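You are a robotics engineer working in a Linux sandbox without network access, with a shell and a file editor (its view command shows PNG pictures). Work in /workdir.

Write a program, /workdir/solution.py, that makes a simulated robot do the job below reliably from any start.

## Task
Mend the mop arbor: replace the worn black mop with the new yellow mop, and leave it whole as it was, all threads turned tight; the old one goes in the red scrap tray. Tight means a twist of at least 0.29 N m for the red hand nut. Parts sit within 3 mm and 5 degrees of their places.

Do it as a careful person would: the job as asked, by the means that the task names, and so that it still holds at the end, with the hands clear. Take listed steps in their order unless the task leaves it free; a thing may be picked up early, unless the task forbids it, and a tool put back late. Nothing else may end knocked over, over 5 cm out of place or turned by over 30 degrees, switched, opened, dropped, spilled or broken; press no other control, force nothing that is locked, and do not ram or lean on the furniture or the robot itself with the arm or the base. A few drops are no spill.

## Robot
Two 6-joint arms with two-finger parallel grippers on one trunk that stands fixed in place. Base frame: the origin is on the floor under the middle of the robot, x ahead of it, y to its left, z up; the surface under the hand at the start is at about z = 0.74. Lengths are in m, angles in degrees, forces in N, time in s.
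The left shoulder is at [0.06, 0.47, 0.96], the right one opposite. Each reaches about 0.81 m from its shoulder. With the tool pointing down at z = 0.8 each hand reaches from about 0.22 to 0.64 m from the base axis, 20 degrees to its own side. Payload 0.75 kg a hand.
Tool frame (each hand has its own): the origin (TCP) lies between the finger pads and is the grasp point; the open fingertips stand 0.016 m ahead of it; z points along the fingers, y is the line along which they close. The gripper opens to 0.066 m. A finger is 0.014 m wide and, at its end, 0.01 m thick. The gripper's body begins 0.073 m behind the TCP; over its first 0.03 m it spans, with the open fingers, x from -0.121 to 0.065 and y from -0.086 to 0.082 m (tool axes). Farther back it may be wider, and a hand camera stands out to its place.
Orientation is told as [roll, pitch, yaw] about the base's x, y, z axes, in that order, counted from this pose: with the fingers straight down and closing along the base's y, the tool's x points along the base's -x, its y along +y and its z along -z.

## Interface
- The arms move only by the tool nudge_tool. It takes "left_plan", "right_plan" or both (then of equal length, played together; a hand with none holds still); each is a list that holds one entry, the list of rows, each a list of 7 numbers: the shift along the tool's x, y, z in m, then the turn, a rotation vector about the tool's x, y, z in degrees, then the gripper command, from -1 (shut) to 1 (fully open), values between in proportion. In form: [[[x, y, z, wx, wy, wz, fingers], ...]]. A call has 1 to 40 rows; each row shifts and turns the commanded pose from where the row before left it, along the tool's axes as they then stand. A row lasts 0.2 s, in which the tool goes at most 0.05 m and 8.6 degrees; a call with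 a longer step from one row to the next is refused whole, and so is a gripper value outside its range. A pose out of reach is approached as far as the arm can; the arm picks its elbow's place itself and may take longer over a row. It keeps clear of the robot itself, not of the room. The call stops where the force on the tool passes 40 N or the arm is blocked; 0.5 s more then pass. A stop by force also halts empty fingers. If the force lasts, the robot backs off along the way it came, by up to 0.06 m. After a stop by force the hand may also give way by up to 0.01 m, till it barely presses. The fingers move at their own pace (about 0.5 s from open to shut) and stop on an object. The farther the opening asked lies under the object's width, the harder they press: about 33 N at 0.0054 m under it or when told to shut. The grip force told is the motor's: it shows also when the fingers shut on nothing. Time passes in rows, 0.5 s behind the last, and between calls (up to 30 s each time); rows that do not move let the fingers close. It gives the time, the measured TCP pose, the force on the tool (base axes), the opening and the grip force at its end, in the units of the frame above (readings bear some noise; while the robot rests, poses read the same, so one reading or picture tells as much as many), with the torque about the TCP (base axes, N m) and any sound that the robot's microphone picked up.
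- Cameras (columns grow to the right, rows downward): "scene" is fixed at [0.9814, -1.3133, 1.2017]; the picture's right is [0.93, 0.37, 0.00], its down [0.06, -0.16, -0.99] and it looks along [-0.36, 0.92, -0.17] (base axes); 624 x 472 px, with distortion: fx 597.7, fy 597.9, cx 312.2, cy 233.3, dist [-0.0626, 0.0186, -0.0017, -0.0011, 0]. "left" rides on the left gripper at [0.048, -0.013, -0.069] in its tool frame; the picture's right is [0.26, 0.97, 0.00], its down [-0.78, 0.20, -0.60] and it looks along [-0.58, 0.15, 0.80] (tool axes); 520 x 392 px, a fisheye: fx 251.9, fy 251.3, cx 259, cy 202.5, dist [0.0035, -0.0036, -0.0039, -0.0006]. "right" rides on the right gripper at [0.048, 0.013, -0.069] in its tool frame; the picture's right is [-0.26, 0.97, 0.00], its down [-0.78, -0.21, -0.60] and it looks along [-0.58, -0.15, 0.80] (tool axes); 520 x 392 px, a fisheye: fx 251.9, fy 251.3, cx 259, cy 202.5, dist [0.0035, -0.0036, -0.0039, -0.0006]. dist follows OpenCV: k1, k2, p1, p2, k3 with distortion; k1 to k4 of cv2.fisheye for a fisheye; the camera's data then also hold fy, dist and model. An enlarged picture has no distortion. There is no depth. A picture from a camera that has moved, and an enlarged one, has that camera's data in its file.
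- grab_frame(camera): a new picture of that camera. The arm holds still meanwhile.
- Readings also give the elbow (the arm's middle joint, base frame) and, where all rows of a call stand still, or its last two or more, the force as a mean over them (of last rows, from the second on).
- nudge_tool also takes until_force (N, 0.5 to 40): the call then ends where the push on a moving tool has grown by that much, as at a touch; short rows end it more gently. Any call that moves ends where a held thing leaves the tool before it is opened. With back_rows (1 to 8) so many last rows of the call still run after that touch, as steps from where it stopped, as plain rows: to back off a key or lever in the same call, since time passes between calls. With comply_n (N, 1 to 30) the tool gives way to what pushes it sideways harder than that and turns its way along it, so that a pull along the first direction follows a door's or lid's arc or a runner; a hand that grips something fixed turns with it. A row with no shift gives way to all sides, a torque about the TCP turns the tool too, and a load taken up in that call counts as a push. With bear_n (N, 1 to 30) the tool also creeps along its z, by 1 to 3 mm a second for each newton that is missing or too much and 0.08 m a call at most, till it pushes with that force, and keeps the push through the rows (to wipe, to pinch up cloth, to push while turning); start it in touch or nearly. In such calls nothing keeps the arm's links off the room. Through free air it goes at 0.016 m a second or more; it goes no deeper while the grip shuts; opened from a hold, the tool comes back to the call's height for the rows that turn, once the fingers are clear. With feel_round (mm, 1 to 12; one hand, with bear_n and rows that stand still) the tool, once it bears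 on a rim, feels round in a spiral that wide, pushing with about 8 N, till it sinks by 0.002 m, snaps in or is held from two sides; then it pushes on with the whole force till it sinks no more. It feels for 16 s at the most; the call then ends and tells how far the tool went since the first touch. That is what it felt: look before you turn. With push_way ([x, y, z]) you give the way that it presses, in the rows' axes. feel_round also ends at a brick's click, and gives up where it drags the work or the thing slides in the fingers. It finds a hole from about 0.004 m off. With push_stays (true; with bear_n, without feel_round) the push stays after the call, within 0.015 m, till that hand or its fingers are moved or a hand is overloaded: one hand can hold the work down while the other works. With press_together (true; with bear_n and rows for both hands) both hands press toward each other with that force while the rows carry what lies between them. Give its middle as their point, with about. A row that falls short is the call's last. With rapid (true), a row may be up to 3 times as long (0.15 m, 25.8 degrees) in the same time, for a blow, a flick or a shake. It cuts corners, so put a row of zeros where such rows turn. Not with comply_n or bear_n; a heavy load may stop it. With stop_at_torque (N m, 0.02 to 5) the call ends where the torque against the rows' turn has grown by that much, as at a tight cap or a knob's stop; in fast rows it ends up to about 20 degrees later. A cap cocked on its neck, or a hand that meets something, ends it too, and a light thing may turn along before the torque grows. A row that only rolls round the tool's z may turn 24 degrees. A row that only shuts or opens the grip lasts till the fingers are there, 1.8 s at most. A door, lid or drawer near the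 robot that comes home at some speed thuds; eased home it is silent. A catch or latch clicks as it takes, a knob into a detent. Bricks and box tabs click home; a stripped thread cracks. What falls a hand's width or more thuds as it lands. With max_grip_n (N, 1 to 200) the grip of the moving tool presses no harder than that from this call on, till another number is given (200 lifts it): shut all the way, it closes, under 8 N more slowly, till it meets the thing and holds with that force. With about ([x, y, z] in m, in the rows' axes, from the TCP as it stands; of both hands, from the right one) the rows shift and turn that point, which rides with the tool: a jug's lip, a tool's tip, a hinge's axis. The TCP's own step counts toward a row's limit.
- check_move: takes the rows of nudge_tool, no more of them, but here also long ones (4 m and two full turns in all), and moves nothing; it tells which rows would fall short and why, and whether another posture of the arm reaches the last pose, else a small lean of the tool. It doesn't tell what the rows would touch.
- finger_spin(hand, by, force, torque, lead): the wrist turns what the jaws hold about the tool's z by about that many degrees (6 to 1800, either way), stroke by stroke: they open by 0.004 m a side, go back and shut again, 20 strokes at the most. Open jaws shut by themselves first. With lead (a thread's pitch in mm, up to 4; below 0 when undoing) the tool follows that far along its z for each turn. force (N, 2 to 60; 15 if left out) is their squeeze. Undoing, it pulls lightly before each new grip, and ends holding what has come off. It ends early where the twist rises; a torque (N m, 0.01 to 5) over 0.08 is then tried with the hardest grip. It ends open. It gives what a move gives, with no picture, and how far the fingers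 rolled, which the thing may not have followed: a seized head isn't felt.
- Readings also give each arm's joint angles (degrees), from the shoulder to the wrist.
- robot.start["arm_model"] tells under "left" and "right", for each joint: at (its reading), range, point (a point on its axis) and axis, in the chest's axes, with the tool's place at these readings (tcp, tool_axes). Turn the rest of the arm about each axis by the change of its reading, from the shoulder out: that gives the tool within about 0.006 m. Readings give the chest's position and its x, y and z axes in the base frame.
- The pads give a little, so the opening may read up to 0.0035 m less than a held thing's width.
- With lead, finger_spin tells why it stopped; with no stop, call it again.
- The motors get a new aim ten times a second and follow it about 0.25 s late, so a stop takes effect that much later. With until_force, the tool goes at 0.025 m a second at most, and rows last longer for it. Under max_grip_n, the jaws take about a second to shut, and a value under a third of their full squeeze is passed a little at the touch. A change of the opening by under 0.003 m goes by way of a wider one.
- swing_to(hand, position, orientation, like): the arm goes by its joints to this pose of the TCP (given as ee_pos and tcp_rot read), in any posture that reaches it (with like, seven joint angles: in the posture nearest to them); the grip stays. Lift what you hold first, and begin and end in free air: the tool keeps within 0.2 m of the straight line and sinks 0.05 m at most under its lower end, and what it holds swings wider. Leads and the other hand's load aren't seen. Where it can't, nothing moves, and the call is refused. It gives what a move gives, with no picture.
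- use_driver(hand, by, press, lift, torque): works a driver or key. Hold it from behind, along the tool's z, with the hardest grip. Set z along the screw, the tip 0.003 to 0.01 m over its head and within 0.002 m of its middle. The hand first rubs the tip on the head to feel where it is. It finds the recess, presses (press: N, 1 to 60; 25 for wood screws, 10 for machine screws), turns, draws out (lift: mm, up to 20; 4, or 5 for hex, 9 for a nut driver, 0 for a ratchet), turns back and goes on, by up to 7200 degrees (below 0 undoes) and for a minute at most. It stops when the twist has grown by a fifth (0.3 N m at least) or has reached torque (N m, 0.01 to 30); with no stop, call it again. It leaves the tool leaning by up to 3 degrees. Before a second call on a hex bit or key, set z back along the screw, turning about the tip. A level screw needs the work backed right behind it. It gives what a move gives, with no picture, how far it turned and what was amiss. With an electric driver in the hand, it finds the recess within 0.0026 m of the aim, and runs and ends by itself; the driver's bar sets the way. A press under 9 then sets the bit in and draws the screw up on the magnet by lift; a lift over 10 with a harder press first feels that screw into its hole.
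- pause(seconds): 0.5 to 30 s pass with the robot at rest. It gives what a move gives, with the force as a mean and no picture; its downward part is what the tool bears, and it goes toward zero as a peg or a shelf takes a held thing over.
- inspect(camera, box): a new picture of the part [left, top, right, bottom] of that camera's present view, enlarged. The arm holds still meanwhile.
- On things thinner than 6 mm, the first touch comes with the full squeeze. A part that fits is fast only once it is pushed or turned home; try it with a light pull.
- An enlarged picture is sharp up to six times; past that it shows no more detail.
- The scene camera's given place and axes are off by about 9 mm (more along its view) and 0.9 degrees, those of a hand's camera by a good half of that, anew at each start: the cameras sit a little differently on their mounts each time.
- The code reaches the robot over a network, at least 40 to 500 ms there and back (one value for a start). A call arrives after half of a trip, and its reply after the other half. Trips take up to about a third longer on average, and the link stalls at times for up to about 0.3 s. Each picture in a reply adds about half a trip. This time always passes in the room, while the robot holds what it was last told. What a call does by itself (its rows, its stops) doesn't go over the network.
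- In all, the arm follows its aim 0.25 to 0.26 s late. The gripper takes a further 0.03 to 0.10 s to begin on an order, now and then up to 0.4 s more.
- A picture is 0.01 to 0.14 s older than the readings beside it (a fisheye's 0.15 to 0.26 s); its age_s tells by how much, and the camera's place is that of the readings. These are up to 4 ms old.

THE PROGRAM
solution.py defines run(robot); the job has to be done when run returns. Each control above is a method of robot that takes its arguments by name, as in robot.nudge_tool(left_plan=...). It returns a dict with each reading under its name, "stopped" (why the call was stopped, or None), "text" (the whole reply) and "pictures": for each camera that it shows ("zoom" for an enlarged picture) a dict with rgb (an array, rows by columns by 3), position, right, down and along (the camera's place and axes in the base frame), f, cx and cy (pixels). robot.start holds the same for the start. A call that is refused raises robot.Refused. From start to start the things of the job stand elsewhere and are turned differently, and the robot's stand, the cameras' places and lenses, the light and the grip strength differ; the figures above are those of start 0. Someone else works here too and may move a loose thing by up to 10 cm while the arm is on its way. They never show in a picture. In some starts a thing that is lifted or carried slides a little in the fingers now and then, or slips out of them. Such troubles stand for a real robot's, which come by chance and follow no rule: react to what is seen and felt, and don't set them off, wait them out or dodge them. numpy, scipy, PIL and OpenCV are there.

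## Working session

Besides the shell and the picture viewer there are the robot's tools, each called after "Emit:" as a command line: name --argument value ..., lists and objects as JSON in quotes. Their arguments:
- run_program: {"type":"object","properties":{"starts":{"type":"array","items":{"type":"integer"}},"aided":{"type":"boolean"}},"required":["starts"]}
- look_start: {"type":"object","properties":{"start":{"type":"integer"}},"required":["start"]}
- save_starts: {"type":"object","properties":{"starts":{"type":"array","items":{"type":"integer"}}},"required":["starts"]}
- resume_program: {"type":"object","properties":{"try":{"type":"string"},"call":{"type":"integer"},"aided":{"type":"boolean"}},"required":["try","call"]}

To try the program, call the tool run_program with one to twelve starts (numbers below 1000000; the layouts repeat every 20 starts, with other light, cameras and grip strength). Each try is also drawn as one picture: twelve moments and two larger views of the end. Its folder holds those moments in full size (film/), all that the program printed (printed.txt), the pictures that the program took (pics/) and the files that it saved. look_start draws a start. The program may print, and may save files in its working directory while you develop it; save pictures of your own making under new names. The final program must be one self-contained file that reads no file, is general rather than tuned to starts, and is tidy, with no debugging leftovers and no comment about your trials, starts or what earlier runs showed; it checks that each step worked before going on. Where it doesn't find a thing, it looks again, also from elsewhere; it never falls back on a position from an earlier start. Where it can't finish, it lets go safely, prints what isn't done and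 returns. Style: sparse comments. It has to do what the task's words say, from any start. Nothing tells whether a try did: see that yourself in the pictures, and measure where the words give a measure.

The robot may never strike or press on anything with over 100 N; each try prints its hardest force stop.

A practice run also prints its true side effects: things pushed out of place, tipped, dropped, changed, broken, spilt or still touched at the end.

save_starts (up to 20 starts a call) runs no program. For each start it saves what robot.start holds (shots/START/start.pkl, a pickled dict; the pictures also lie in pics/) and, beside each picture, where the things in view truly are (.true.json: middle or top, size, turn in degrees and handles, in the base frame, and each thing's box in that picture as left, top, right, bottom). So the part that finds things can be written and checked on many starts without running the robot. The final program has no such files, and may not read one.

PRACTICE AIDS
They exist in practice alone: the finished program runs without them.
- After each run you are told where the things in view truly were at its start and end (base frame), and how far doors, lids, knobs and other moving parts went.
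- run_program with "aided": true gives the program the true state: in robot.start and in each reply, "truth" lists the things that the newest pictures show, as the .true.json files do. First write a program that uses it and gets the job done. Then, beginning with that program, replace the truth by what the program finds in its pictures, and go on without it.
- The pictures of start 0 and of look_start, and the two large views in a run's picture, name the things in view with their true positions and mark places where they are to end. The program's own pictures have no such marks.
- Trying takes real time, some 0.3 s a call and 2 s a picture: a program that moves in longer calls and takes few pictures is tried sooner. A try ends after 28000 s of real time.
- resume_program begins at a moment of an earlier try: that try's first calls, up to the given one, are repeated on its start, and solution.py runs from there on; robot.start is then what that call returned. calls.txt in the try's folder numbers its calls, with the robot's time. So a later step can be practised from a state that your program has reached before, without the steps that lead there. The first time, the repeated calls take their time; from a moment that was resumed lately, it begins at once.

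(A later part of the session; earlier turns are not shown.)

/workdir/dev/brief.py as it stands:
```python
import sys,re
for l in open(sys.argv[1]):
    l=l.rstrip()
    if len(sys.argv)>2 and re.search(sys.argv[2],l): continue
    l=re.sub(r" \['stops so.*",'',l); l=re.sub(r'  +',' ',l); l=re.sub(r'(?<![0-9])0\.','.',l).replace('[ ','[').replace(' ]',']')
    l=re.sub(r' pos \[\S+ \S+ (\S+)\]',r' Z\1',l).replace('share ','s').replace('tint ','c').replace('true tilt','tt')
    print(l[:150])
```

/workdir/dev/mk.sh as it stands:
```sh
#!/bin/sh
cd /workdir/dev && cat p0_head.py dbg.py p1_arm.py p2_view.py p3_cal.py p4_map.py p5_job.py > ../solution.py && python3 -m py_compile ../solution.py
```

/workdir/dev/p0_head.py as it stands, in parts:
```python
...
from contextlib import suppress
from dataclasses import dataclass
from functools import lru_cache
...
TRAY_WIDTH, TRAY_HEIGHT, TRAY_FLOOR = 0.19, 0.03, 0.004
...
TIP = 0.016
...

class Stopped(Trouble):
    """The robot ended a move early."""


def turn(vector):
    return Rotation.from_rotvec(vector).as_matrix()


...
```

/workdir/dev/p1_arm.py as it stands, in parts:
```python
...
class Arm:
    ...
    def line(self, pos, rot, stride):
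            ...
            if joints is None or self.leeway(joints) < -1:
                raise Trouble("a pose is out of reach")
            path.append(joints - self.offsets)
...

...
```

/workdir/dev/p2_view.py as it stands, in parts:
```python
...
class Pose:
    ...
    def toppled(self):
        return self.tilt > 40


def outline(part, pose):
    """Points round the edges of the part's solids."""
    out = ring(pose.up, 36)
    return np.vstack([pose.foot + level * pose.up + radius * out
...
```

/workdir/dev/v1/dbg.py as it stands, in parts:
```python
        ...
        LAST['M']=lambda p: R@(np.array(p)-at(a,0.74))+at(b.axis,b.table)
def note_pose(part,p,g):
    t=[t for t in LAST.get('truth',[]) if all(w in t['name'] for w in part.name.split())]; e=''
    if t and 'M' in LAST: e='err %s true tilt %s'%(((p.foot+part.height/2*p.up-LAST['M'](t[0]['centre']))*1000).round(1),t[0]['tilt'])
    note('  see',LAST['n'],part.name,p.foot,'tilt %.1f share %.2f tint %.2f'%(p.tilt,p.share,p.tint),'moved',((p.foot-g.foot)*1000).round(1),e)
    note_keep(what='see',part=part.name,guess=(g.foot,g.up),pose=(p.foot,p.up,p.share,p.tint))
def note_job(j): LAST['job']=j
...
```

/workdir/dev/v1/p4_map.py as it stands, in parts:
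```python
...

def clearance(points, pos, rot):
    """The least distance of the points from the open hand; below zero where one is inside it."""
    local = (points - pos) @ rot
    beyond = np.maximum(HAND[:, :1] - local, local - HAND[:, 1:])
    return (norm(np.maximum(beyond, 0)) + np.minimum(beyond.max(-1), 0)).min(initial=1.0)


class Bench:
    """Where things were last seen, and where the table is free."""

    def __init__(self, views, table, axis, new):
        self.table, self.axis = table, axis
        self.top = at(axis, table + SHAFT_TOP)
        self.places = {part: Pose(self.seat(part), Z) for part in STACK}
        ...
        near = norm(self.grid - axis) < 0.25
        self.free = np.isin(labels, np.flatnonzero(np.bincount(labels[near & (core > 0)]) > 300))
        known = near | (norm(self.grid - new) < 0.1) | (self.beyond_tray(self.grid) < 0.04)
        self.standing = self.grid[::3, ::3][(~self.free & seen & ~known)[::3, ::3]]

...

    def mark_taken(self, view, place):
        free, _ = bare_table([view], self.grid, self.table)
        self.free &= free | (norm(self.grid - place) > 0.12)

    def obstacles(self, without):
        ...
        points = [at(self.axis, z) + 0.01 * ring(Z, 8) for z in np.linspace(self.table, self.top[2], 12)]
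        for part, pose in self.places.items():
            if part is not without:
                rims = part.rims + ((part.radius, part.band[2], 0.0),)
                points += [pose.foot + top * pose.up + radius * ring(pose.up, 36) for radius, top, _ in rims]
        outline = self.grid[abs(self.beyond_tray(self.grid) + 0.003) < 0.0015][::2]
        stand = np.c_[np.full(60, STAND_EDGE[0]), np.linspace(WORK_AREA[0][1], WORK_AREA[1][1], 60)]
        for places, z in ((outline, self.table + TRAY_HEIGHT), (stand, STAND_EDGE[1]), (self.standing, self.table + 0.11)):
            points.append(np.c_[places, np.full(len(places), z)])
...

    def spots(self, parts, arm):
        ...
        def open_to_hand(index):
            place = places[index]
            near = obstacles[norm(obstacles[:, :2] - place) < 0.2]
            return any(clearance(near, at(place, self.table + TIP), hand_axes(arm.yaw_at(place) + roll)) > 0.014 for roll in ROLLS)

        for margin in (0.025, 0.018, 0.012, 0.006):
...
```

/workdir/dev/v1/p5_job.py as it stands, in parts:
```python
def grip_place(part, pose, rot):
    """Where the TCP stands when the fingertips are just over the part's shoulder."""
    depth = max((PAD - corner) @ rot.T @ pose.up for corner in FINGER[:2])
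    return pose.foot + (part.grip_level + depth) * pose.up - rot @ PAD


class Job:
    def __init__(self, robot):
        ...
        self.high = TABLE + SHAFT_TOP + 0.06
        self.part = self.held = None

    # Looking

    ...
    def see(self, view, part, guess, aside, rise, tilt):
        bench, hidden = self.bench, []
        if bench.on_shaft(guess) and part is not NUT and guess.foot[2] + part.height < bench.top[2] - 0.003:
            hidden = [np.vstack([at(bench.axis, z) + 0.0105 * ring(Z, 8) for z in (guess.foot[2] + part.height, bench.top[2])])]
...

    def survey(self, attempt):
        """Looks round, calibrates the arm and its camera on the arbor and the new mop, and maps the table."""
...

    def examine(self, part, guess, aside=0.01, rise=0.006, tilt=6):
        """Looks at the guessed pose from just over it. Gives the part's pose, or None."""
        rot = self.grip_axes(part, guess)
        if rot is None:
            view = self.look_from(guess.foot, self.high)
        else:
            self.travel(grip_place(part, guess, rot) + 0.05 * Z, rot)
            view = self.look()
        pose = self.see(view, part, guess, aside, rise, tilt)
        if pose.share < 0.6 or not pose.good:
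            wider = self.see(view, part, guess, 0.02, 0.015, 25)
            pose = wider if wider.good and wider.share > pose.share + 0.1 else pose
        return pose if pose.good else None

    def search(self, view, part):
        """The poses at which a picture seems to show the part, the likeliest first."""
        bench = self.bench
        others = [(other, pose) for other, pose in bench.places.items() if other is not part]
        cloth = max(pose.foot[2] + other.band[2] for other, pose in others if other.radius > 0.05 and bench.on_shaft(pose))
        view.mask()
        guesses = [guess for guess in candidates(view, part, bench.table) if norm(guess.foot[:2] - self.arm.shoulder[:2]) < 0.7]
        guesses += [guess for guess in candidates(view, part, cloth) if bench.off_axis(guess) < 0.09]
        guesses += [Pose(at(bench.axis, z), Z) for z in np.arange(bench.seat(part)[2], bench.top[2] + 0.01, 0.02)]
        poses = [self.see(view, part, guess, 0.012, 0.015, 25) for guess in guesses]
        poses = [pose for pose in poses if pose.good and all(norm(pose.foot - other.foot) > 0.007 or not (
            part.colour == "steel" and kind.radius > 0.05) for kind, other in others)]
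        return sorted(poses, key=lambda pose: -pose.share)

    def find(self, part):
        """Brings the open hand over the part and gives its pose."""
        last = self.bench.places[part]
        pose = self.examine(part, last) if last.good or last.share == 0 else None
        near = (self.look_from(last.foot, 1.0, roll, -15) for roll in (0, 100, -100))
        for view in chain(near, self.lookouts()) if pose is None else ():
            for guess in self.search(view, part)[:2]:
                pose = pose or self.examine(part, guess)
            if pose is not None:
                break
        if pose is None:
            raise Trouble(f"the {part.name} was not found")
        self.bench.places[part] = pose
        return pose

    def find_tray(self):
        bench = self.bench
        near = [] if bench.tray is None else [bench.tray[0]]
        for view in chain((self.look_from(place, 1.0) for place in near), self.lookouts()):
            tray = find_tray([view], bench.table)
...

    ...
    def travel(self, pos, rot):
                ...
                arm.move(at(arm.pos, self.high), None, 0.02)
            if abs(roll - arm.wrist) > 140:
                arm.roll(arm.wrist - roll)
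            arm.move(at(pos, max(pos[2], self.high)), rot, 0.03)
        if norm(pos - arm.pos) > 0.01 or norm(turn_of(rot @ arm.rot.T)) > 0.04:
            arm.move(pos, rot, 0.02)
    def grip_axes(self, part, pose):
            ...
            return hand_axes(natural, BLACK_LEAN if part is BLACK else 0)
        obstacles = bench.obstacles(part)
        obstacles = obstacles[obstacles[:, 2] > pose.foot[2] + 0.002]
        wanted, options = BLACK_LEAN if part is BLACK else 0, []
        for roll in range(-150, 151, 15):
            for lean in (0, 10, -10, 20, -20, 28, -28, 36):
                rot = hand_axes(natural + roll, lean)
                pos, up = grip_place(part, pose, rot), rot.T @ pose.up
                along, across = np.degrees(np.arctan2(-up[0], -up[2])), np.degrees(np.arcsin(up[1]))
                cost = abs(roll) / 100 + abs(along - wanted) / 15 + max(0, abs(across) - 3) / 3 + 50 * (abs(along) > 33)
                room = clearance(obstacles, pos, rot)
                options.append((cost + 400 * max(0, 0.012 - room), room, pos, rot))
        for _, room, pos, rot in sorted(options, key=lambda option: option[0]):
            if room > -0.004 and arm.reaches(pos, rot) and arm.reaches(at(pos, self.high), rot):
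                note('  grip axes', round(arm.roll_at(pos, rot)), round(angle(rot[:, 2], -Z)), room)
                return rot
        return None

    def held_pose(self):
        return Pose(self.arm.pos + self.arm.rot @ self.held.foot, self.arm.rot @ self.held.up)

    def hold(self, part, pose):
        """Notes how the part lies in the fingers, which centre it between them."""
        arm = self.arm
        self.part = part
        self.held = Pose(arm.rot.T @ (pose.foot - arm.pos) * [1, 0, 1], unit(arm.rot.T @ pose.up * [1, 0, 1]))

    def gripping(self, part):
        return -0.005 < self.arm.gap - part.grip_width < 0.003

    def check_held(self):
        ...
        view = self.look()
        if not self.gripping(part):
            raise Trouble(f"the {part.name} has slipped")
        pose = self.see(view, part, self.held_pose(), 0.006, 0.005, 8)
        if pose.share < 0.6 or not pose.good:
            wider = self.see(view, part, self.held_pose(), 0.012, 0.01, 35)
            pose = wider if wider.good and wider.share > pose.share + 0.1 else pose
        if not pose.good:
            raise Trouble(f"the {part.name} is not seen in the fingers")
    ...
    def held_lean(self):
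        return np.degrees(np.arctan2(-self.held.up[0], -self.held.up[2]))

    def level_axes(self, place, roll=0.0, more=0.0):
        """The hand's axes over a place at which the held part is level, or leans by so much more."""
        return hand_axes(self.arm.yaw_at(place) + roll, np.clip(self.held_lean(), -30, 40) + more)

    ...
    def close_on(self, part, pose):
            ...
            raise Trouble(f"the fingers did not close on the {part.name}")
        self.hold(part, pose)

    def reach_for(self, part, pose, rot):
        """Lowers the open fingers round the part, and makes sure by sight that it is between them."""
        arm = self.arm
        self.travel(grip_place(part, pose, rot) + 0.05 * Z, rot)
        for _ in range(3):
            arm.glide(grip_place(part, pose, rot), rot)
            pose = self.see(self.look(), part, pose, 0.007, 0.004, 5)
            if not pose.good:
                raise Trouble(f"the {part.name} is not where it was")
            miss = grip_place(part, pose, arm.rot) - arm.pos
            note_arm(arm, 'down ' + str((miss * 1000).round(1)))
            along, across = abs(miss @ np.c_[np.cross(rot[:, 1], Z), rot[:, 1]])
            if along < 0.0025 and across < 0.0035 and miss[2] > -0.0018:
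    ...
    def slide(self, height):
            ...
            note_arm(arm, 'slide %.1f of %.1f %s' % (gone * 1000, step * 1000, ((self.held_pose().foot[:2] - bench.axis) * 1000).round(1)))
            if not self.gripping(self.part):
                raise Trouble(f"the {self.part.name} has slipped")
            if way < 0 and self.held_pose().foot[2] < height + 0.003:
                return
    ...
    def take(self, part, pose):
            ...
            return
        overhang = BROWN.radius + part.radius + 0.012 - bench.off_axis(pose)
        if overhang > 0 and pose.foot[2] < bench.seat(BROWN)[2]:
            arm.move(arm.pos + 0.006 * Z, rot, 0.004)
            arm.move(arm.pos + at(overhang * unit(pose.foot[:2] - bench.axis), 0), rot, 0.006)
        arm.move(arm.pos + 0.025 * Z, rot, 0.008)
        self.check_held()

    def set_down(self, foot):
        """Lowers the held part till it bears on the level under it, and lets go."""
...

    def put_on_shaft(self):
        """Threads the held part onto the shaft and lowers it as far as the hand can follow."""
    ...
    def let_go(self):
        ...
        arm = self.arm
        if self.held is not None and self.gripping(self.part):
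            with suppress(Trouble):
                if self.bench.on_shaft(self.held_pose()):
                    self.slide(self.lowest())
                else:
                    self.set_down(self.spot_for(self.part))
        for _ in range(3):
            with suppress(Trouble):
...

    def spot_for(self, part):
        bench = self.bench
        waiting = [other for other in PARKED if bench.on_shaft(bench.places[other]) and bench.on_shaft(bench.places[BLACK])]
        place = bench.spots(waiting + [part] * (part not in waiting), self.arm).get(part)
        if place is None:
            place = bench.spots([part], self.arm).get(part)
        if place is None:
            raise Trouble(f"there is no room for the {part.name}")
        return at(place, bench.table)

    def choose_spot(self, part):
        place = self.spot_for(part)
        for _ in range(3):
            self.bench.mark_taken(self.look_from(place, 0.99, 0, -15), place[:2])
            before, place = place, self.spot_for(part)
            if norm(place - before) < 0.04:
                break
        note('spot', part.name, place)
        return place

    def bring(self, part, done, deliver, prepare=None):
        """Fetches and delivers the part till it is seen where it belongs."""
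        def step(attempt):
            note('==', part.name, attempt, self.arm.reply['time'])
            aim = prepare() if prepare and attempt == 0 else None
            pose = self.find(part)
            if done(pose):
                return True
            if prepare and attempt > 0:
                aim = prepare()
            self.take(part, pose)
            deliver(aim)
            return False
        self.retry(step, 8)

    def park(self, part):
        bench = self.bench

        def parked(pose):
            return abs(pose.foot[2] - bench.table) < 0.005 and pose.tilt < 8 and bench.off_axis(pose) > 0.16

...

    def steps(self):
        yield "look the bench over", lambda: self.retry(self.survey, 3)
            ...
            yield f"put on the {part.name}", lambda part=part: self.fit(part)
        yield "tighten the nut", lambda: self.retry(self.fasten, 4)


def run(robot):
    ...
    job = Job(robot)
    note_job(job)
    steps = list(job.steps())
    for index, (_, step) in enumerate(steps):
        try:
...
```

```bash
cd /workdir/dev; python3 - <<'E'
def sub(f,a,b,n=1):
    s=open(f).read(); assert s.count(a)==n,(f,a,s.count(a))
    open(f,'w').write(s.replace(a,b))
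f='p0_head.py'
sub(f,'''class Stopped(Trouble):
    """The robot ended a move early."""
''','''class Stopped(Trouble):
    """The robot ended a move early."""


class OutOfReach(Trouble):
    """A move was not begun, since the arm cannot make it."""
''')
f='p1_arm.py'
sub(f,'raise Trouble("a pose is out of reach")','raise OutOfReach("a pose is out of reach")')
f='p2_view.py'
sub(f,'''        return self.tilt > 40
''','''        return self.tilt > 40

    @property
    def upturned(self):
        return self.tilt > 140
''')
f='p4_map.py'
sub(f,'''def clearance(points, pos, rot):
    """The least distance of the points from the open hand; below zero where one is inside it."""
    local = (points - pos) @ rot
    beyond = np.maximum(HAND[:, :1] - local, local - HAND[:, 1:])
    return (norm(np.maximum(beyond, 0)) + np.minimum(beyond.max(-1), 0)).min(initial=1.0)
''','''def clearance(points, pos, rot):
    """The least distance of the points from the open hand as it comes down; below zero where one is inside it."""
    points = points[norm(points[:, :2] - pos[:2]) < 0.3]
    lifts = (0.0, 0.05, 0.1) if angle(rot[:, 2], -Z) > 15 else (0.0,)
    local = np.vstack([(points - pos - lift * Z) @ rot for lift in lifts])
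    beyond = np.maximum(HAND[:, :1] - local, local - HAND[:, 1:])
    return (norm(np.maximum(beyond, 0)) + np.minimum(beyond.max(-1), 0)).min(initial=1.0)


def overhang(rot):
    """How far the gripper's body and camera reach below the TCP."""
    return max(-rot[2] @ [x, y, box[1, 2]] for box in HAND[:3] for x in box[:, 0] for y in box[:, 1])
''')
sub(f,'''        self.free = np.isin(labels, np.flatnonzero(np.bincount(labels[near & (core > 0)]) > 300))
''','''        self.bare = np.isin(labels, np.flatnonzero(np.bincount(labels[near & (core > 0)]) > 300))
        self.free = self.bare
''')
sub(f,'''    def mark_taken(self, view, place):
        free, _ = bare_table([view], self.grid, self.table)
        self.free &= free | (norm(self.grid - place) > 0.12)
''','''    def update_free(self, view, place):
        free, _ = bare_table([view], self.grid, self.table)
        self.free = np.where(norm(self.grid - place) < 0.12, self.bare & free, self.free)

    def accessible(self, pose):
        return norm(self.standing - pose.foot[:2]).min(initial=1.0) > 0.012

    def settled(self, part, pose, eye):
        """Puts a toppled part, seen from the eye, straight and onto whatever it lies on."""
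        middle, up = pose.foot + part.height / 2 * pose.up, pose.up
        if pose.tilt > 160:
            up = -Z
        elif abs(pose.tilt - 90) < 15:
            up = unit(up * [1, 1, 0])
        pose = replace(pose, foot=middle - part.height / 2 * up, up=up)
        lowest = outline(part, pose)[:, 2].min()
        levels = [self.table + TRAY_FLOOR * (self.beyond_tray(middle[:2]) < 0)]
        for other, place in self.places.items():
            if other is not part:
                under = [top for _, radius, _, top in other.solids if norm((place.foot - middle)[:2]) < radius]
                levels += [place.foot[2] + max(under)] if under else []
        rise = min(np.array(levels) - lowest, key=abs)
        if abs(rise) < 0.02:
            pose.foot = pose.foot + (middle - eye) * rise / (middle - eye)[2]
        return pose
''')
sub(f,'''        for part, pose in self.places.items():
            if part is not without:
                rims = part.rims + ((part.radius, part.band[2], 0.0),)
                points += [pose.foot + top * pose.up + radius * ring(pose.up, 36) for radius, top, _ in rims]
        outline = self.grid[abs(self.beyond_tray(self.grid) + 0.003) < 0.0015][::2]
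''','''        points += [outline(part, pose) for part, pose in self.places.items() if part is not without]
        tray = self.grid[abs(self.beyond_tray(self.grid) + 0.003) < 0.0015][::2]
''')
sub(f,"for places, z in ((outline, self.table","for places, z in ((tray, self.table")
sub(f,'''            place = places[index]
            near = obstacles[norm(obstacles[:, :2] - place) < 0.2]
            return any(clearance(near, at(place, self.table + TIP), hand_axes(arm.yaw_at(place) + roll)) > 0.014 for roll in ROLLS)
''','''            pos = at(places[index], self.table + TIP)
            return any(clearance(obstacles, pos, hand_axes(arm.yaw_at(pos) + roll)) > 0.014 for roll in ROLLS)
''')
sub('p0_head.py','from dataclasses import dataclass','from dataclasses import dataclass, replace')

f='p5_job.py'
sub(f,'''    """Where the TCP stands when the fingertips are just over the part's shoulder."""
    depth = max((PAD - corner) @ rot.T @ pose.up for corner in FINGER[:2])
    return pose.foot + (part.grip_level + depth) * pose.up - rot @ PAD
''','''    """Where the TCP stands with the fingertips just over the part's shoulder, or round a part that lies on its rim."""
    _, _, bottom, top = part.solids[0]
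    if pose.upturned:
        level = bottom - 0.001 - max((corner - PAD) @ rot.T @ pose.up for corner in FINGER[:2])
    elif pose.toppled:
        return pose.foot + (bottom + top) / 2 * pose.up - rot @ (PAD - 0.002 * Z)
    else:
        level = part.grip_level + max((PAD - corner) @ rot.T @ pose.up for corner in FINGER[:2])
    return pose.foot + level * pose.up - rot @ PAD


def upright_lean(up):
    """The hand's lean at which an axis, given in the tool's axes, points straight up."""
    return np.degrees(np.arctan2(-up[0], -up[2]))
''')
sub(f,"        self.part = self.held = None\n\n    # Looking","        self.part = self.held = self.width = None\n\n    # Looking")
sub(f,'''        bench, hidden = self.bench, []
        if bench.on_shaft(guess) and''','''        """The part's pose in a picture, sought round the guess."""
        bench, hidden = self.bench, []
        if guess.toppled and part in TUMBLING:
            return self.see_lying(view, part, guess, aside, rise, tilt)
        if bench.on_shaft(guess) and''')
sub(f,'''    def survey(self, attempt):''','''    def see_lying(self, view, part, guess, aside=0.015, rise=0.015, tilt=180):
        """The same for a small part that may have landed any way up."""
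        view.mask()
        pose = locate_by_colour(view, part, guess, aside, rise, tilt)
        if part is COLLAR and pose.upturned:
            pose = replace(pose, foot=pose.foot + part.height * pose.up, up=-pose.up)
        pose = self.bench.settled(part, pose, view.pos)
        note_pose(part, pose, guess, 'colour')
        return pose

    def survey(self, attempt):''')
sub(f,'''        rot = self.grip_axes(part, guess)
        if rot is None:
            view = self.look_from(guess.foot, self.high)
        else:
            self.travel(grip_place(part, guess, rot) + 0.05 * Z, rot)
            view = self.look()
        pose = self.see(view, part, guess, aside, rise, tilt)
''','''        rot = None if guess.toppled else self.grip_axes(part, guess)
        if rot is None:
            view = self.look_from(guess.foot, self.high)
        else:
            self.travel(grip_place(part, guess, rot) + 0.05 * Z, rot)
            view = self.look()
        if part in TUMBLING and not self.bench.on_shaft(guess):
            pose = self.see_lying(view, part, guess)
            if pose.good and pose.toppled:
                return pose
            if guess.toppled:
                return self.examine(part, pose) if pose.good else None
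        pose = self.see(view, part, guess, aside, rise, tilt)
''')
i=open(f).read(); a=i.index('    def search(self'); b=i.index('    def find_tray(self)')
open(f,'w').write(i[:a]+'''    def search(self, view, part):
        """The poses at which a picture seems to show the part, the likeliest first."""
        bench = self.bench
        mops = {other: pose for other, pose in bench.places.items() if other is not part and other.radius > 0.05}
        cloth = max(pose.foot[2] + other.band[2] for other, pose in mops.items() if bench.on_shaft(pose))
        seek = patches if part in TUMBLING else candidates
        view.mask()
        guesses = [guess for guess in seek(view, part, bench.table) if bench.accessible(guess)]
        guesses += [guess for guess in seek(view, part, cloth) if bench.off_axis(guess) < 0.09]
        if part in TUMBLING:
            poses = [self.see_lying(view, part, guess) for guess in guesses]
        else:
            poses = [self.see(view, part, guess, 0.012, 0.015, 25) for guess in guesses]
        for z in np.arange(bench.seat(part)[2], bench.top[2] + 0.01, 0.02):
            poses.append(self.see(view, part, Pose(at(bench.axis, z), Z), 0.012, 0.015, 25))
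        if part is FLANGE:
            # A mop's steel hub looks much like it.
            poses = [pose for pose in poses if all(norm(pose.foot - mop.foot) > 0.007 for mop in mops.values())]
        return sorted((pose for pose in poses if pose.good), key=lambda pose: -pose.share)

    def find(self, part):
        """Brings the open hand over the part and gives its pose."""
        last = self.bench.places[part]
        near = (self.look_from(last.foot, 1.0, roll, -15) for roll in (0, 100, -100))
        elsewhere = (guess for view in chain(near, self.lookouts()) for guess in self.search(view, part)[:2])
        for guess in chain([last], elsewhere):
            pose = self.examine(part, guess)
            if pose is not None:
                self.bench.places[part] = pose
                return pose
        raise Trouble(f"the {part.name} was not found")

'''+i[b:])
sub(f,'''            if abs(roll - arm.wrist) > 140:
                arm.roll(arm.wrist - roll)
            arm.move(at(pos, max(pos[2], self.high)), rot, 0.03)
''','''            if abs(roll - arm.wrist + arm.yaw_at(pos) - arm.yaw_at(arm.pos)) > 140:
                arm.roll(arm.wrist - roll)
            over = at(pos, max(pos[2], self.high))
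            try:
                arm.move(over, rot, 0.03)
            except OutOfReach:
                between = at(arm.shoulder[:2] + 0.38 * unit((arm.pos + pos - 2 * arm.shoulder)[:2]), self.high)
                arm.move(between, hand_axes(arm.yaw_at(between) + (roll + arm.wrist) / 2), 0.03)
                arm.move(over, rot, 0.03)
''')
i=open(f).read(); a=i.index('        obstacles = bench.obstacles(part)\n'); b=i.index('    def held_pose(self)')
open(f,'w').write(i[:a]+'''        obstacles = bench.obstacles(part)
        obstacles = obstacles[obstacles[:, 2] > outline(part, pose)[:, 2].min() + 0.002]
        options = []
        for roll, lean in product(range(-150, 151, 10), (0, 10, -10, 20, -20, 28, -28, 36, -38, 46)):
            rot = hand_axes(natural + roll, lean)
            pos, up = grip_place(part, pose, rot), rot.T @ pose.up
            along, across = upright_lean(up), abs(np.degrees(np.arcsin(up[1])))
            if pose.toppled:
                cost = max(0, abs(along - np.clip(along, *LEANS)) - 10) / 8 + abs(lean) / 100 + max(0, across - 5) / 2
            else:
                cost = abs(along - BLACK_LEAN * (part is BLACK)) / 15 + max(0, across - 3) / 3 + 50 * (abs(along) > 33)
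            if pos[2] - overhang(rot) > bench.table + 0.004 and across < 25:
                room = clearance(obstacles, pos, rot)
                options.append((cost + abs(roll) / 100 + 400 * max(0, 0.012 - room), room, pos, rot))
        for _, room, pos, rot in sorted(options, key=lambda option: option[0]):
            if room > -0.004 and arm.reaches(pos, rot) and arm.reaches(at(pos, self.high), rot):
                note('  grip axes', round(arm.roll_at(pos, rot)), round(upright_lean(rot[2])), room)
                return rot
        return None

'''+i[b:])
sub(f,'''        self.part = part
        self.held = Pose(arm.rot.T @ (pose.foot - arm.pos) * [1, 0, 1], unit(arm.rot.T @ pose.up * [1, 0, 1]))

    def gripping(self, part):
        return -0.005 < self.arm.gap - part.grip_width < 0.003
''','''        self.part, self.width = part, 2 * part.solids[-1][1] if pose.upturned else part.grip_width
        self.held = Pose(arm.rot.T @ (pose.foot - arm.pos) * [1, 0, 1], unit(arm.rot.T @ pose.up * [1, 0, 1]))

    def gripping(self):
        return self.held is not None and -0.005 < self.arm.gap - self.width < 0.003

    def check_grip(self):
        if not self.gripping():
            raise Trouble(f"the {self.part.name} has slipped")
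''')
sub(f,'''        view = self.look()
        if not self.gripping(part):
            raise Trouble(f"the {part.name} has slipped")
''','''        view = self.look()
        self.check_grip()
        if abs(self.held_lean()) > 40:
            return self.held_pose()
''')
sub(f,"        return np.degrees(np.arctan2(-self.held.up[0], -self.held.up[2]))\n","        return upright_lean(self.held.up)\n")
sub(f,"np.clip(self.held_lean(), -30, 40) + more)","np.clip(self.held_lean(), *LEANS) + more)")
sub(f,'''        if not self.gripping(part):
            arm.rest(4)
        note_arm(arm, 'gripped')
        if not self.gripping(part):
            raise Trouble(f"the fingers did not close on the {part.name}")
        self.hold(part, pose)
''','''        self.hold(part, pose)
        if not self.gripping():
            arm.rest(4)
        note_arm(arm, 'gripped')
        if not self.gripping():
            raise Trouble(f"the fingers did not close on the {part.name}")
''')
sub(f,'''        self.travel(grip_place(part, pose, rot) + 0.05 * Z, rot)
        for _ in range(3):
''','''        self.travel(grip_place(part, pose, rot) + 0.05 * Z, rot)
        if pose.toppled:
            pose = self.see(self.look(), part, pose, 0.01, 0.006, 10)
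        for _ in range(3 if pose.good else 0):
''')
sub(f,'''            if not self.gripping(self.part):
                raise Trouble(f"the {self.part.name} has slipped")
''','''            self.check_grip()
''')
sub(f,'''        overhang = BROWN.radius + part.radius + 0.012 - bench.off_axis(pose)
        if overhang > 0 and pose.foot[2] < bench.seat(BROWN)[2]:
            arm.move(arm.pos + 0.006 * Z, rot, 0.004)
            arm.move(arm.pos + at(overhang * unit(pose.foot[:2] - bench.axis), 0), rot, 0.006)
''','''        under = BROWN.radius + part.radius + 0.012 - bench.off_axis(pose)
        if under > 0 and pose.foot[2] < bench.seat(BROWN)[2]:
            arm.move(arm.pos + 0.006 * Z, rot, 0.004)
            arm.move(arm.pos + at(under * unit(pose.foot[:2] - bench.axis), 0), rot, 0.006)
''')
i=open(f).read(); a=i.index('    def set_down(self'); b=i.index('    def put_on_shaft(self)')
open(f,'w').write(i[:a]+'''    def resting_place(self, place, rot):
        """Where the TCP stands when the held part touches down at a place, or the hand is as low as it may go."""
        points = outline(self.part, Pose(rot @ self.held.foot, rot @ self.held.up))
        pos = place - at(points.mean(0), points[:, 2].min())
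        return at(pos, max(pos[2], self.bench.table + overhang(rot) + 0.006))

    def set_down(self, place):
        """Lowers the held part, as upright as the hand can hold it, till it bears on the place, and lets go."""
        arm = self.arm
        obstacles, options = self.bench.obstacles(self.part), []
        askew = not -30 < self.held_lean() < 40
        for more, roll in product(-np.sign(self.held_lean()) * np.arange(0, 31, 6) if askew else (0, 5, 10, 15), ROLLS):
            rot = self.level_axes(place, roll, more)
            pos = self.resting_place(place, rot)
            if arm.reaches(at(pos, self.high), rot) and arm.reaches(pos, rot):
                cramped = max(0, 0.016 - clearance(obstacles, pos, rot))
                options.append((abs(roll) / 100 + abs(more) / (8 if askew else 1) + 400 * cramped, roll, more))
        if not options:
            raise Trouble(f"the place for the {self.part.name} is out of reach")
        _, roll, more = min(options)
        note('  set down', min(options), self.held_lean())
        rot = self.level_axes(place, roll, more)
        self.travel(self.resting_place(place, rot) + 0.05 * Z, rot)
        with suppress(Trouble):
            self.check_held()
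        self.check_grip()
        rot = self.level_axes(place, roll, more)
        pos = self.resting_place(place, rot)
        arm.glide(pos + 0.005 * Z, rot)
        arm.press(pos - 0.001 * Z, rot)
        note_arm(arm, 'placed ' + str(((arm.pos - pos) * 1000).round(1)))
        self.release()

'''+i[b:])
sub(f,'''        if self.held is not None and self.gripping(self.part):
            with suppress(Trouble):
                if self.bench.on_shaft(self.held_pose()):
                    self.slide(self.lowest())
                else:
                    self.set_down(self.spot_for(self.part))
''','''        for _ in range(3):
            with suppress(Trouble):
                if self.gripping() and self.bench.on_shaft(self.held_pose()):
                    self.slide(self.lowest())
                elif self.gripping():
                    self.set_down(self.spot_for(self.part))
                break
''')
i=open(f).read(); a=i.index('    def spot_for(self'); b=i.index('    def steps(self)')
open(f,'w').write(i[:a]+'''    def spot_for(self, part):
        """A place for the part that leaves room for those still to come off."""
        bench = self.bench
        stacked = {other for other, pose in bench.places.items() if bench.on_shaft(pose)}
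        waiting = [other for other in PARKED if other is not part and {other, BLACK} <= stacked]
        for parts in ([part] + waiting, [part]):
            spots = bench.spots(parts, self.arm)
            if part in spots:
                return at(spots[part], bench.table)
        if part is BLUE and WHITE not in stacked:
            return bench.places[WHITE].foot + WHITE.height * Z
        raise Trouble(f"there is no room for the {part.name}")

    def choose_spot(self, part):
        place = self.spot_for(part)
        for _ in range(3):
            self.bench.update_free(self.look_from(place, 0.99, 0, -15), place[:2])
            before, place = place, self.spot_for(part)
            if norm(place - before) < 0.04:
                break
        note('spot', part.name, place)
        return place

    def bring(self, part, choose, deliver, arrived, aim=None):
        """Chooses a place, fetches the part and delivers it, again and again till it is seen to have arrived."""
        def step(attempt):
            nonlocal aim
            note('==', part.name, attempt, self.arm.reply['time'])
            if aim is not None and arrived(self.find(part), aim):
                return True
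            aim = choose()
            self.take(part, self.find(part))
            deliver(aim)
            return False

        self.retry(step, 12)

    def park(self, part):
        def arrived(pose, place):
            return norm(pose.foot - place) < 0.03 and abs(pose.foot[2] - place[2]) < 0.005 and pose.tilt < 8

        self.bring(part, lambda: self.choose_spot(part), self.set_down, arrived)

    def tray_floor(self):
        self.find_tray()
        return at(self.bench.tray[0], self.bench.table + TRAY_FLOOR)

    def scrap(self, aim=None):
        def arrived(pose, floor):
            if pose.foot[2] > floor[2] + 0.008 or pose.tilt > 8:
                return False
            self.find_tray()
            return self.bench.beyond_tray(pose.foot[:2]) < 0.01 - BLACK.radius

        self.bring(BLACK, self.tray_floor, self.set_down, arrived, aim)

    def fit(self, part, aim=None):
        def arrived(pose, seat):
            over = pose.foot[2] - seat[2] - THREAD_LENGTH * (part is NUT)
            return self.bench.off_axis(pose) < 0.004 and over < 0.0035 and pose.tilt < 7

        self.bring(part, lambda: self.bench.seat(part), lambda _: self.put_on_shaft(), arrived, aim)
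        if part is not NUT:
            self.bench.places[part] = Pose(self.bench.seat(part), Z)

    def fasten(self, attempt):
        seat = self.bench.seat(NUT)
        if attempt > 0:
            self.fit(NUT, seat)
        self.screw_down(self.bench.places[NUT])
        self.release()
        self.bench.places[NUT] = Pose(seat, Z)
        if norm(self.find(NUT).foot - seat) > 0.003:
            raise Trouble("the nut is not down on the collar")

'''+i[b:])
sub(f,'''        yield "tighten the nut", lambda: self.retry(self.fasten, 4)
''','''        yield "tighten the nut", lambda: self.retry(self.fasten, 4)
        yield "see that the black mop is still in the tray", lambda: self.scrap(self.bench.places[BLACK].foot)
''')
sub(f,"    note_job(job)\n","    note_job(job)\n    if TEST: return note_test(job)\n")
f='dbg.py'
sub(f,"def note_pose(part,p,g):","def note_pose(part,p,g,tag=''):")
sub(f,"note('  see',LAST['n'],part.name,","note('  see'+tag[:1],LAST['n'],part.name,")
sub(f,"note_keep(what='see',","note_keep(what='see',tag=tag,")
E
cat >> dbg.py <<'E'
TEST=None
E
cat > test_drop.py <<'E'
TEST=1
def note_test(job):
    import zlib
    arm=job.arm; rng=np.random.default_rng(zlib.crc32(str(job.robot.start['left_ee_pos']).encode()))
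    job.retry(job.survey,3); b=job.bench
    for part,n in PLAN:
        if not n: job.park(part); continue
        for k in range(n):
            try:
                job.take(part,job.find(part))
                goal=job.spot_for(part); s=rng.uniform(*SPAN); d=goal[:2]-b.axis; xy=b.axis+d*s+rng.normal(size=2)*0.01*min(1,4*s)
                lean=rng.choice([-1,1])*rng.uniform(*TILT); rot=hand_axes(arm.yaw_at(xy)+rng.uniform(-30,30),lean)
                if not arm.reaches(at(xy,job.high),rot): rot=hand_axes(arm.yaw_at(xy),abs(lean))
                job.travel(at(xy,job.high),rot); job.release(); arm.rest(8); job.let_go()
                note('DROP',part.name,k,xy,round(lean))
                job.park(part); note('RECOVERED',arm.reply['time'])
            except Trouble as t:
                note('FAILED',t); job.let_go(); print('failed',t); return
    print('ok')
E
cat > mkt.sh <<'E'
#!/bin/sh
cd /workdir/dev && (cat p0_head.py dbg.py $1; echo "$2"; cat p1_arm.py p2_view.py p3_cal.py p4_map.py p5_job.py) > ../solution.py && python3 -m py_compile ../solution.py
E
sh mkt.sh test_drop.py "PLAN=[(NUT,4),(COLLAR,3)]; SPAN=(0.3,0.9); TILT=(25,50)"
cat > t16.py <<'E'
from t15 import *
import glob
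for run in sys.argv[1:]:
    arm,V,S,K=load_sees(run); b=Bench([V[i] for i in range(11)],K['table'],K['axis'],K['new']); out=[]
    done=set()
    for n,k in S:
        part=PARTS[k['part']]; p=Pose(*k['pose'])
        if part in TUMBLING and p.good and abs(p.foot[2]-K['table'])<0.004 and n not in done and V[n].gap>0.06:
            done.add(n); q=locate_by_colour(V[n],part,p,0.015,0.015,180); out.append('%s t%.0f s%.2f e%.0f'%(part.name[0],q.tilt,q.share,norm(q.foot-p.foot)*1000))
    print(run,' | '.join(out))
E
OMP_NUM_THREADS=1 python3 t16.py 021_start8 021_start10 021_start11 021_start13 021_start14 020_start0 020_start2 020_start3
```

```text
021_start8 h t4 s0.82 e1 | c t2 s0.97 e1 | h t1 s0.84 e2 | h t2 s0.86 e1
021_start10 h t4 s0.84 e1 | c t6 s0.94 e1 | c t4 s0.94 e1 | c t4 s0.92 e1 | h t3 s0.83 e2 | h t2 s0.87 e1
021_start11 h t6 s0.83 e5 | c t178 s0.95 e12 | c t3 s0.95 e1 | c t3 s0.96 e1 | h t5 s0.83 e5 | h t1 s0.85 e1
021_start13 h t7 s0.82 e2 | c t8 s0.94 e3 | c t2 s0.95 e1 | c t3 s0.96 e2 | h t5 s0.83 e2 | h t2 s0.83 e1
021_start14 h t3 s0.84 e1 | c t6 s0.93 e2 | c t8 s0.93 e1 | c t4 s0.95 e0 | h t5 s0.83 e2 | h t3 s0.83 e1
020_start0 c t4 s0.94 e1 | c t4 s0.94 e1 | c t0 s0.95 e1 | h t4 s0.85 e4 | h t3 s0.87 e2
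020_start2 h t175 s0.81 e25 | h t1 s0.87 e0 | c t8 s0.94 e4 | c t6 s0.94 e4 | c t5 s0.95 e2 | h t1 s0.83 e1 | h t0 s0.86 e3
020_start3 h t3 s0.80 e2 | c t6 s0.94 e1 | c t2 s0.94 e2 | c t2 s0.94 e1 | h t4 s0.81 e2 | h t2 s0.83 e1
```

Emit:
run_program --starts '[0,2,3]' --aided true

```text
start 0: the program ran to its end; ended at 425 s after 234 calls; force stops 0; side effects: none; picture: runs/022_start0/film.png
truly, at the start (base frame, m): brown arbor mop middle [0.347, 0.126, 0.781], turned -45.0 degrees; new yellow mop middle [0.302, 0.445, 0.751], turned -168.0 degrees; blue arbor mop middle [0.347, 0.126, 0.825], turned -45.0 degrees; white arbor mop middle [0.347, 0.126, 0.847], turned -45.0 degrees; steel clamp flange middle [0.347, 0.126, 0.864], turned -45.0 degrees; brass collar middle [0.347, 0.126, 0.876], turned -45.0 degrees; red hand nut middle [0.347, 0.126, 0.891], turned -45.0 degrees; worn black mop middle [0.347, 0.126, 0.803], turned -45.0 degrees; red scrap tray top [0.587, 0.084, 0.744], turned -45.0 degrees; red scrap tray middle [0.587, 0.084, 0.755], turned -45.0 degrees
truly, at the end (base frame, m): brown arbor mop middle [0.347, 0.126, 0.781], turned -45.0 degrees; new yellow mop middle [0.302, 0.445, 0.751], turned -168.0 degrees; blue arbor mop middle [0.347, 0.126, 0.825], turned -45.0 degrees; white arbor mop middle [0.347, 0.126, 0.847], turned -45.0 degrees; steel clamp flange middle [0.347, 0.126, 0.864], turned -45.0 degrees; brass collar middle [0.347, 0.126, 0.876], turned -45.0 degrees; red hand nut middle [0.42, 0.41, 0.749], turned -73.0 degrees; worn black mop middle [0.347, 0.126, 0.803], turned -45.0 degrees; red scrap tray top [0.587, 0.084, 0.744], turned -45.0 degrees; leaflet middle [0.642, 0.47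, 0.873], turned -41.0 degrees; red scrap tray middle [0.587, 0.084, 0.755], turned -45.0 degrees
failed the fingers did not close on the hand nut

start 2: the program ran to its end; ended at 965 s after 512 calls; force stops 0; side effects: none; picture: runs/022_start2/film.png
truly, at the start (base frame, m): brown arbor mop middle [0.347, 0.126, 0.781], turned -45.0 degrees; new yellow mop middle [0.305, 0.416, 0.751], turned -149.0 degrees; blue arbor mop middle [0.347, 0.126, 0.825], turned -45.0 degrees; white arbor mop middle [0.347, 0.126, 0.847], turned -45.0 degrees; steel clamp flange middle [0.347, 0.126, 0.864], turned -45.0 degrees; brass collar middle [0.347, 0.126, 0.876], turned -45.0 degrees; red hand nut middle [0.347, 0.126, 0.891], turned -45.0 degrees; worn black mop middle [0.347, 0.126, 0.803], turned -45.0 degrees; red scrap tray top [0.587, 0.084, 0.744], turned -45.0 degrees; leaflet middle [0.658, 0.448, 0.873], turned -44.0 degrees; red scrap tray middle [0.587, 0.084, 0.755], turned -45.0 degrees
truly, at the end (base frame, m): brown arbor mop middle [0.347, 0.126, 0.781], turned -45.0 degrees; new yellow mop middle [0.305, 0.416, 0.751], turned -149.0 degrees; blue arbor mop middle [0.347, 0.126, 0.825], turned -45.0 degrees; white arbor mop middle [0.347, 0.126, 0.847], turned -45.0 degrees; steel clamp flange middle [0.347, 0.126, 0.864], turned -45.0 degrees; brass collar middle [0.347, 0.126, 0.876], turned -45.0 degrees; red hand nut middle [0.353, 0.484, 0.754], turned -59.0 degrees; worn black mop middle [0.347, 0.126, 0.803], turned -45.0 degrees; red scrap tray top [0.587, 0.084, 0.744], turned -45.0 degrees
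failed the hand nut was not found

start 3: the program ran to its end; ended at 794 s after 448 calls; force stops 0; side effects: none; picture: runs/022_start3/film.png
truly, at the start (base frame, m): brown arbor mop middle [0.347, 0.176, 0.781], turned -45.0 degrees; new yellow mop middle [0.316, 0.401, 0.751], turned 146.0 degrees; blue arbor mop middle [0.347, 0.176, 0.825], turned -45.0 degrees; white arbor mop middle [0.347, 0.176, 0.847], turned -45.0 degrees; steel clamp flange middle [0.347, 0.176, 0.864], turned -45.0 degrees; brass collar middle [0.347, 0.176, 0.876], turned -45.0 degrees; red hand nut middle [0.347, 0.176, 0.891], turned -45.0 degrees; worn black mop middle [0.347, 0.176, 0.803], turned -45.0 degrees; red scrap tray top [0.587, 0.134, 0.744], turned -45.0 degrees; leaflet middle [0.667, 0.497, 0.873], turned -45.0 degrees
truly, at the end (base frame, m): brown arbor mop middle [0.347, 0.176, 0.781], turned -45.0 degrees; new yellow mop middle [0.316, 0.401, 0.751], turned 146.0 degrees; blue arbor mop middle [0.347, 0.176, 0.825], turned -45.0 degrees; white arbor mop middle [0.347, 0.176, 0.847], turned -45.0 degrees; steel clamp flange middle [0.347, 0.176, 0.864], turned -45.0 degrees; brass collar middle [0.347, 0.176, 0.876], turned -45.0 degrees; red hand nut middle [0.37, 0.379, 0.761], turned -98.0 degrees; worn black mop middle [0.347, 0.176, 0.803], turned -45.0 degrees; red scrap tray top [0.587, 0.134, 0.744], turned -45.0 degrees; red scrap tray middle [0.587, 0.134, 0.755], turned -45.0 degrees
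failed the hand nut was not found
```

```bash
cd /workdir/dev; cat > tsum.py <<'E'
import sys,glob,re,os
for d in sorted(glob.glob(f'/workdir/runs/{sys.argv[1]}_*'),key=lambda s:int(s.split('start')[1])):
    print('#',os.path.basename(d),end=''); tt=None
    for i,l in enumerate(open(d+'/out.txt')):
        l=l.rstrip()
        if l.startswith('DROP'): print('\n',i+1,l[5:],end=': '); tt=None
        m=re.search(r'true tilt (\d+)',l)
        if m and m.group(1)!=tt and l.startswith('  see') and ' tint 0.0' not in l: tt=m.group(1); print('t'+tt,end=' ')
        if l.startswith('TROUBLE'): print('[%d %s]'%(i+1,re.sub(r' [0-9.]+ \[.*','',l[8:]).replace('the ','').replace('hand nut','').replace('stopped in ','')[:40]),end=' ')
        if l.startswith('placed'): print('P',end=' ')
        if l.startswith(('RECOVERED','FAILED')): print(l[:6],end=' ')
    print()
E
python3 tsum.py 022; python3 brief.py ../runs/022_start0/out.txt | sed -n '16,50p'
```

```text
# 022_start0t0 
 14 hand nut 0 [0.3759 0.2569] 38: t180 [30 fingers did not close on ] [40 fingers did not close on ] [50 fingers did not close on ] P RECOVE FAILED 
# 022_start2t0 
 14 hand nut 0 [0.3791 0.4873] -48: t30 [45  was not found] [75  was not found] [130  was not found] [154 a pose is out of reach] [181  was not found] [206  was not found] [233  was not found] [260  was not found] [287  was not found] [312  was not found] [339  was not found] [364  was not found] FAILED 
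# 022_start3t0 
 14 hand nut 0 [0.3242 0.388 ] 35: t0 [46  was not found] [77  was not found] [108  was not found] [139  was not found] [170  was not found] [201  was not found] [232  was not found] [263  was not found] [294  was not found] [325  was not found] [356  was not found] [387  was not found] FAILED 
spot hand nut [.399 .678 .737]
 grip axes -10 36 1.0
 seec 14 hand nut [.3834 .2455 .9674] tilt 106.8 s.28 c.71 moved [-1.5 -.5 25.2] err [-78.6 66. 218.8] tt 180
 see 14 hand nut [.387 .2523 .951] tilt 37.7 s.20 c.58 moved [2.1 6.3 8.8] err [-73.1 70.2 212.1] tt 180
 see 14 hand nut [.3965 .2472 .9435] tilt 36.1 s.23 c.65 moved [11.6 1.2 1.3] err [-60.6 66.7 204.8] tt 180
 seec 15 hand nut [.4571 .1861 .755] tilt 180.0 s.81 c.90 moved [6.4 -3.3 18.] err [1.1 .4 .] tt 180
 see 15 hand nut [.35 .1415 .8897] tilt 31.9 s.27 c.00 moved [2.3 18.1 10.8] err [-108.9 -40.5 151.4] tt 180
 see 15 hand nut [.3336 .1432 .9109] tilt 30.8 s.35 c.00 moved [-14. 19.9 12.] err [-123. -47.1 172.7] tt 180
 seec 16 hand nut [.457 .1863 .755] tilt 180.0 s.81 c.90 moved [-.1 .2 .] err [1. .5 .] tt 180
 grip axes 69 -28 .0129
 seec 17 hand nut [.456 .1869 .755] tilt 180.0 s.73 c.81 moved [-1. .6 .] err [-. 1.1 .] tt 180
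 seec 18 hand nut [.4557 .1874 .755] tilt 180.0 s.76 c.84 moved [-.3 .5 .] err [-.3 1.7 .] tt 180
down [-.8 .5 -.6] t 200.0 Z.7612 z [-22.1 -15.4] F [-1.6 1.8 .1] gap .0656 q6 49
gripped t 204.8 Z.7616 z [-22. -15.4] F [2.4 -.4 .] gap .0497 q6 49
TROUBLE the fingers did not close on the hand nut 204.8 [.4627 .1908 .7616]
== hand nut 1 210.5
 seec 19 hand nut [.4563 .1855 .755] tilt 180.0 s.81 c.89 moved [-.1 -.9 -.]
spot hand nut [.435 .39 .737]
 seec 21 hand nut [.4562 .1862 .755] tilt 180.0 s.82 c.90 moved [-.1 .7 .]
 grip axes 69 -28 .0128
 seec 22 hand nut [.4558 .1866 .755] tilt 180.0 s.72 c.81 moved [-.5 .4 .]
 seec 23 hand nut [.4557 .1864 .755] tilt 180.0 s.76 c.84 moved [-.1 -.2 .]
down [-.5 -.8 2.2] t 241.5 Z.7584 z [-21.9 -15.] F [-4.6 1.9 1.] gap .0658 q6 49
gripped t 246.3 Z.7584 z [-21.9 -15.] F [-1.9 1.9 1.1] gap .0501 q6 49
TROUBLE the fingers did not close on the hand nut 246.3 [.4624 .1914 .7584]
== hand nut 2 251.8
 seec 24 hand nut [.4557 .1857 .755] tilt 180.0 s.81 c.90 moved [.2 -1. .] err [.7 .9 .] tt 180
spot hand nut [.435 .39 .737]
 seec 26 hand nut [.4549 .1851 .755] tilt 180.0 s.82 c.90 moved [-.9 -.5 .] err [-.1 .4 .] tt 180
 grip axes 79 -28 .016
 seec 27 hand nut [.4542 .1862 .755] tilt 180.0 s.71 c.80 moved [-.7 1. .] err [-.8 1.4 .] tt 180
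 seec 28 hand nut [.4541 .186 .755] tilt 180.0 s.75 c.82 moved [-.1 -.1 .] err [-.9 1.3 .] tt 180
down [-2.2 .9 -1.6] t 283.0 Z.7622 z [-18.8 -18.9] F [2.2 -1.6 -.9] gap .066 q6 55
gripped t 287.0 Z.7634 z [-18.7 -19.1] F [-6.3 2.6 .7] gap .0 q6 55
TROUBLE the fingers did not close on the hand nut 287.0 [.4624 .1905 .7634]
```

```bash
cd /workdir/dev; python3 brief.py ../runs/022_start0/out.txt | sed -n '51,72p'; cat > crops.py <<'E'
from tb import *
ims=[]
for a in sys.argv[1:]:
    run,name,ns=a.split(':'); arm,V,S,K=load_sees(run); M=truth_map([V[i] for i in range(9)],K); part=[p for n,p in PARTS.items() if name in n][0]; t=None
    for n in map(int,ns.split(',')):
        v=V[n]; t=truth_of(v,part) or t
        if t is None: continue
        p=M(t['centre']); c=v.project(p); h=int(min(200,2.2*part.radius*v.focal[0]/norm(p-v.pos)))
        im=cv2.resize(cv2.getRectSubPix(v.rgb,(2*h,2*h),tuple(map(float,c))),(240,240),interpolation=cv2.INTER_CUBIC); cv2.putText(im,'%s:%d t%d'%(run[-2:],n,t['tilt']),(3,14),0,0.5,(255,0,255),1); ims.append(im)
sheet(ims,min(6,len(ims)))
E
OMP_NUM_THREADS=1 python3 crops.py 022_start0:nut:16,17,18,23,28,29 022_start2:nut:14,15,16 022_start3:nut:14,15,16
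```

```text
== hand nut 3 292.5
 seec 29 hand nut [.4421 .1577 .762] tilt 90.0 s-.00 c.59 moved [-13.8 -26.4 6.7] err [-1.4 14.8 16.] tt 180
 seec 30 hand nut [.4459 .1521 .755] tilt 180.0 s.68 c.85 moved [1.4 -2.3 18.] err [1. .3 .] tt 180
 see 30 hand nut [.361 .1355 .8981] tilt 3.2 s.40 c.00 moved [13.3 12.1 19.1] err [-83.4 -16.1 161.1] tt 180
 see 30 hand nut [.3614 .1357 .8986] tilt 2.5 s.41 c.00 moved [13.7 12.3 -.4] err [-83.1 -15.9 161.6] tt 180
 seec 31 hand nut [.4451 .1526 .755] tilt 180.0 s.75 c.89 moved [-.7 .5 .] err [.3 .9 .] tt 180
spot hand nut [.435 .39 .737]
 seec 33 hand nut [.4456 .1523 .755] tilt 180.0 s.76 c.89 moved [.5 -.4 .] err [.8 .5 .] tt 180
 grip axes -91 36 .0092
 seec 34 hand nut [.4443 .1514 .755] tilt 180.0 s.70 c.84 moved [-1.3 -.9 .] err [-.5 -.4 .] tt 180
 seec 35 hand nut [.4443 .1514 .755] tilt 180.0 s.65 c.79 moved [-. . .] err [-.5 -.4 .] tt 180
down [.5 1.4 .5] t 333.9 Z.7632 z [-21.6 -26.] F [-6.5 2.9 -.2] gap .0657 q6 -122
gripped t 337.0 Z.7648 z [-21.5 -26.2] F [-3.6 1.9 .6] gap .026 q6 -122
 set down (np.float64(.915371559656186), -30, np.float64(.0)) -143.7572
placed [.4 -.6 -.8] t 361.4 Z.7713 z [-26.1 23.6] F [-10. 4.8 4.5] gap .026 q6 -18
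== hand nut 4 364.3
 seec 38 hand nut [.423 .4043 .7383] tilt 5.4 s.76 c.84 moved [-20.7 22.3 -26.7] err [.1 -.1 1.3] tt 180
 grip axes -30 10 .0105
 seec 39 hand nut [.4211 .4072 .7378] tilt 3.3 s.71 c.79 moved [-2. 2.9 -.5] err [-1. 1.8 .8] tt 180
 see 39 hand nut [.4239 .4042 .734] tilt 2.0 s.52 c.78 moved [.8 -.1 -4.4] err [1.5 -.4 -3.] tt 180
 see 39 hand nut [.4238 .4043 .7341] tilt 1.6 s.52 c.78 moved [.7 .1 -4.3] err [1.4 -.4 -2.9] tt 180
RECOVERED 379.2
```

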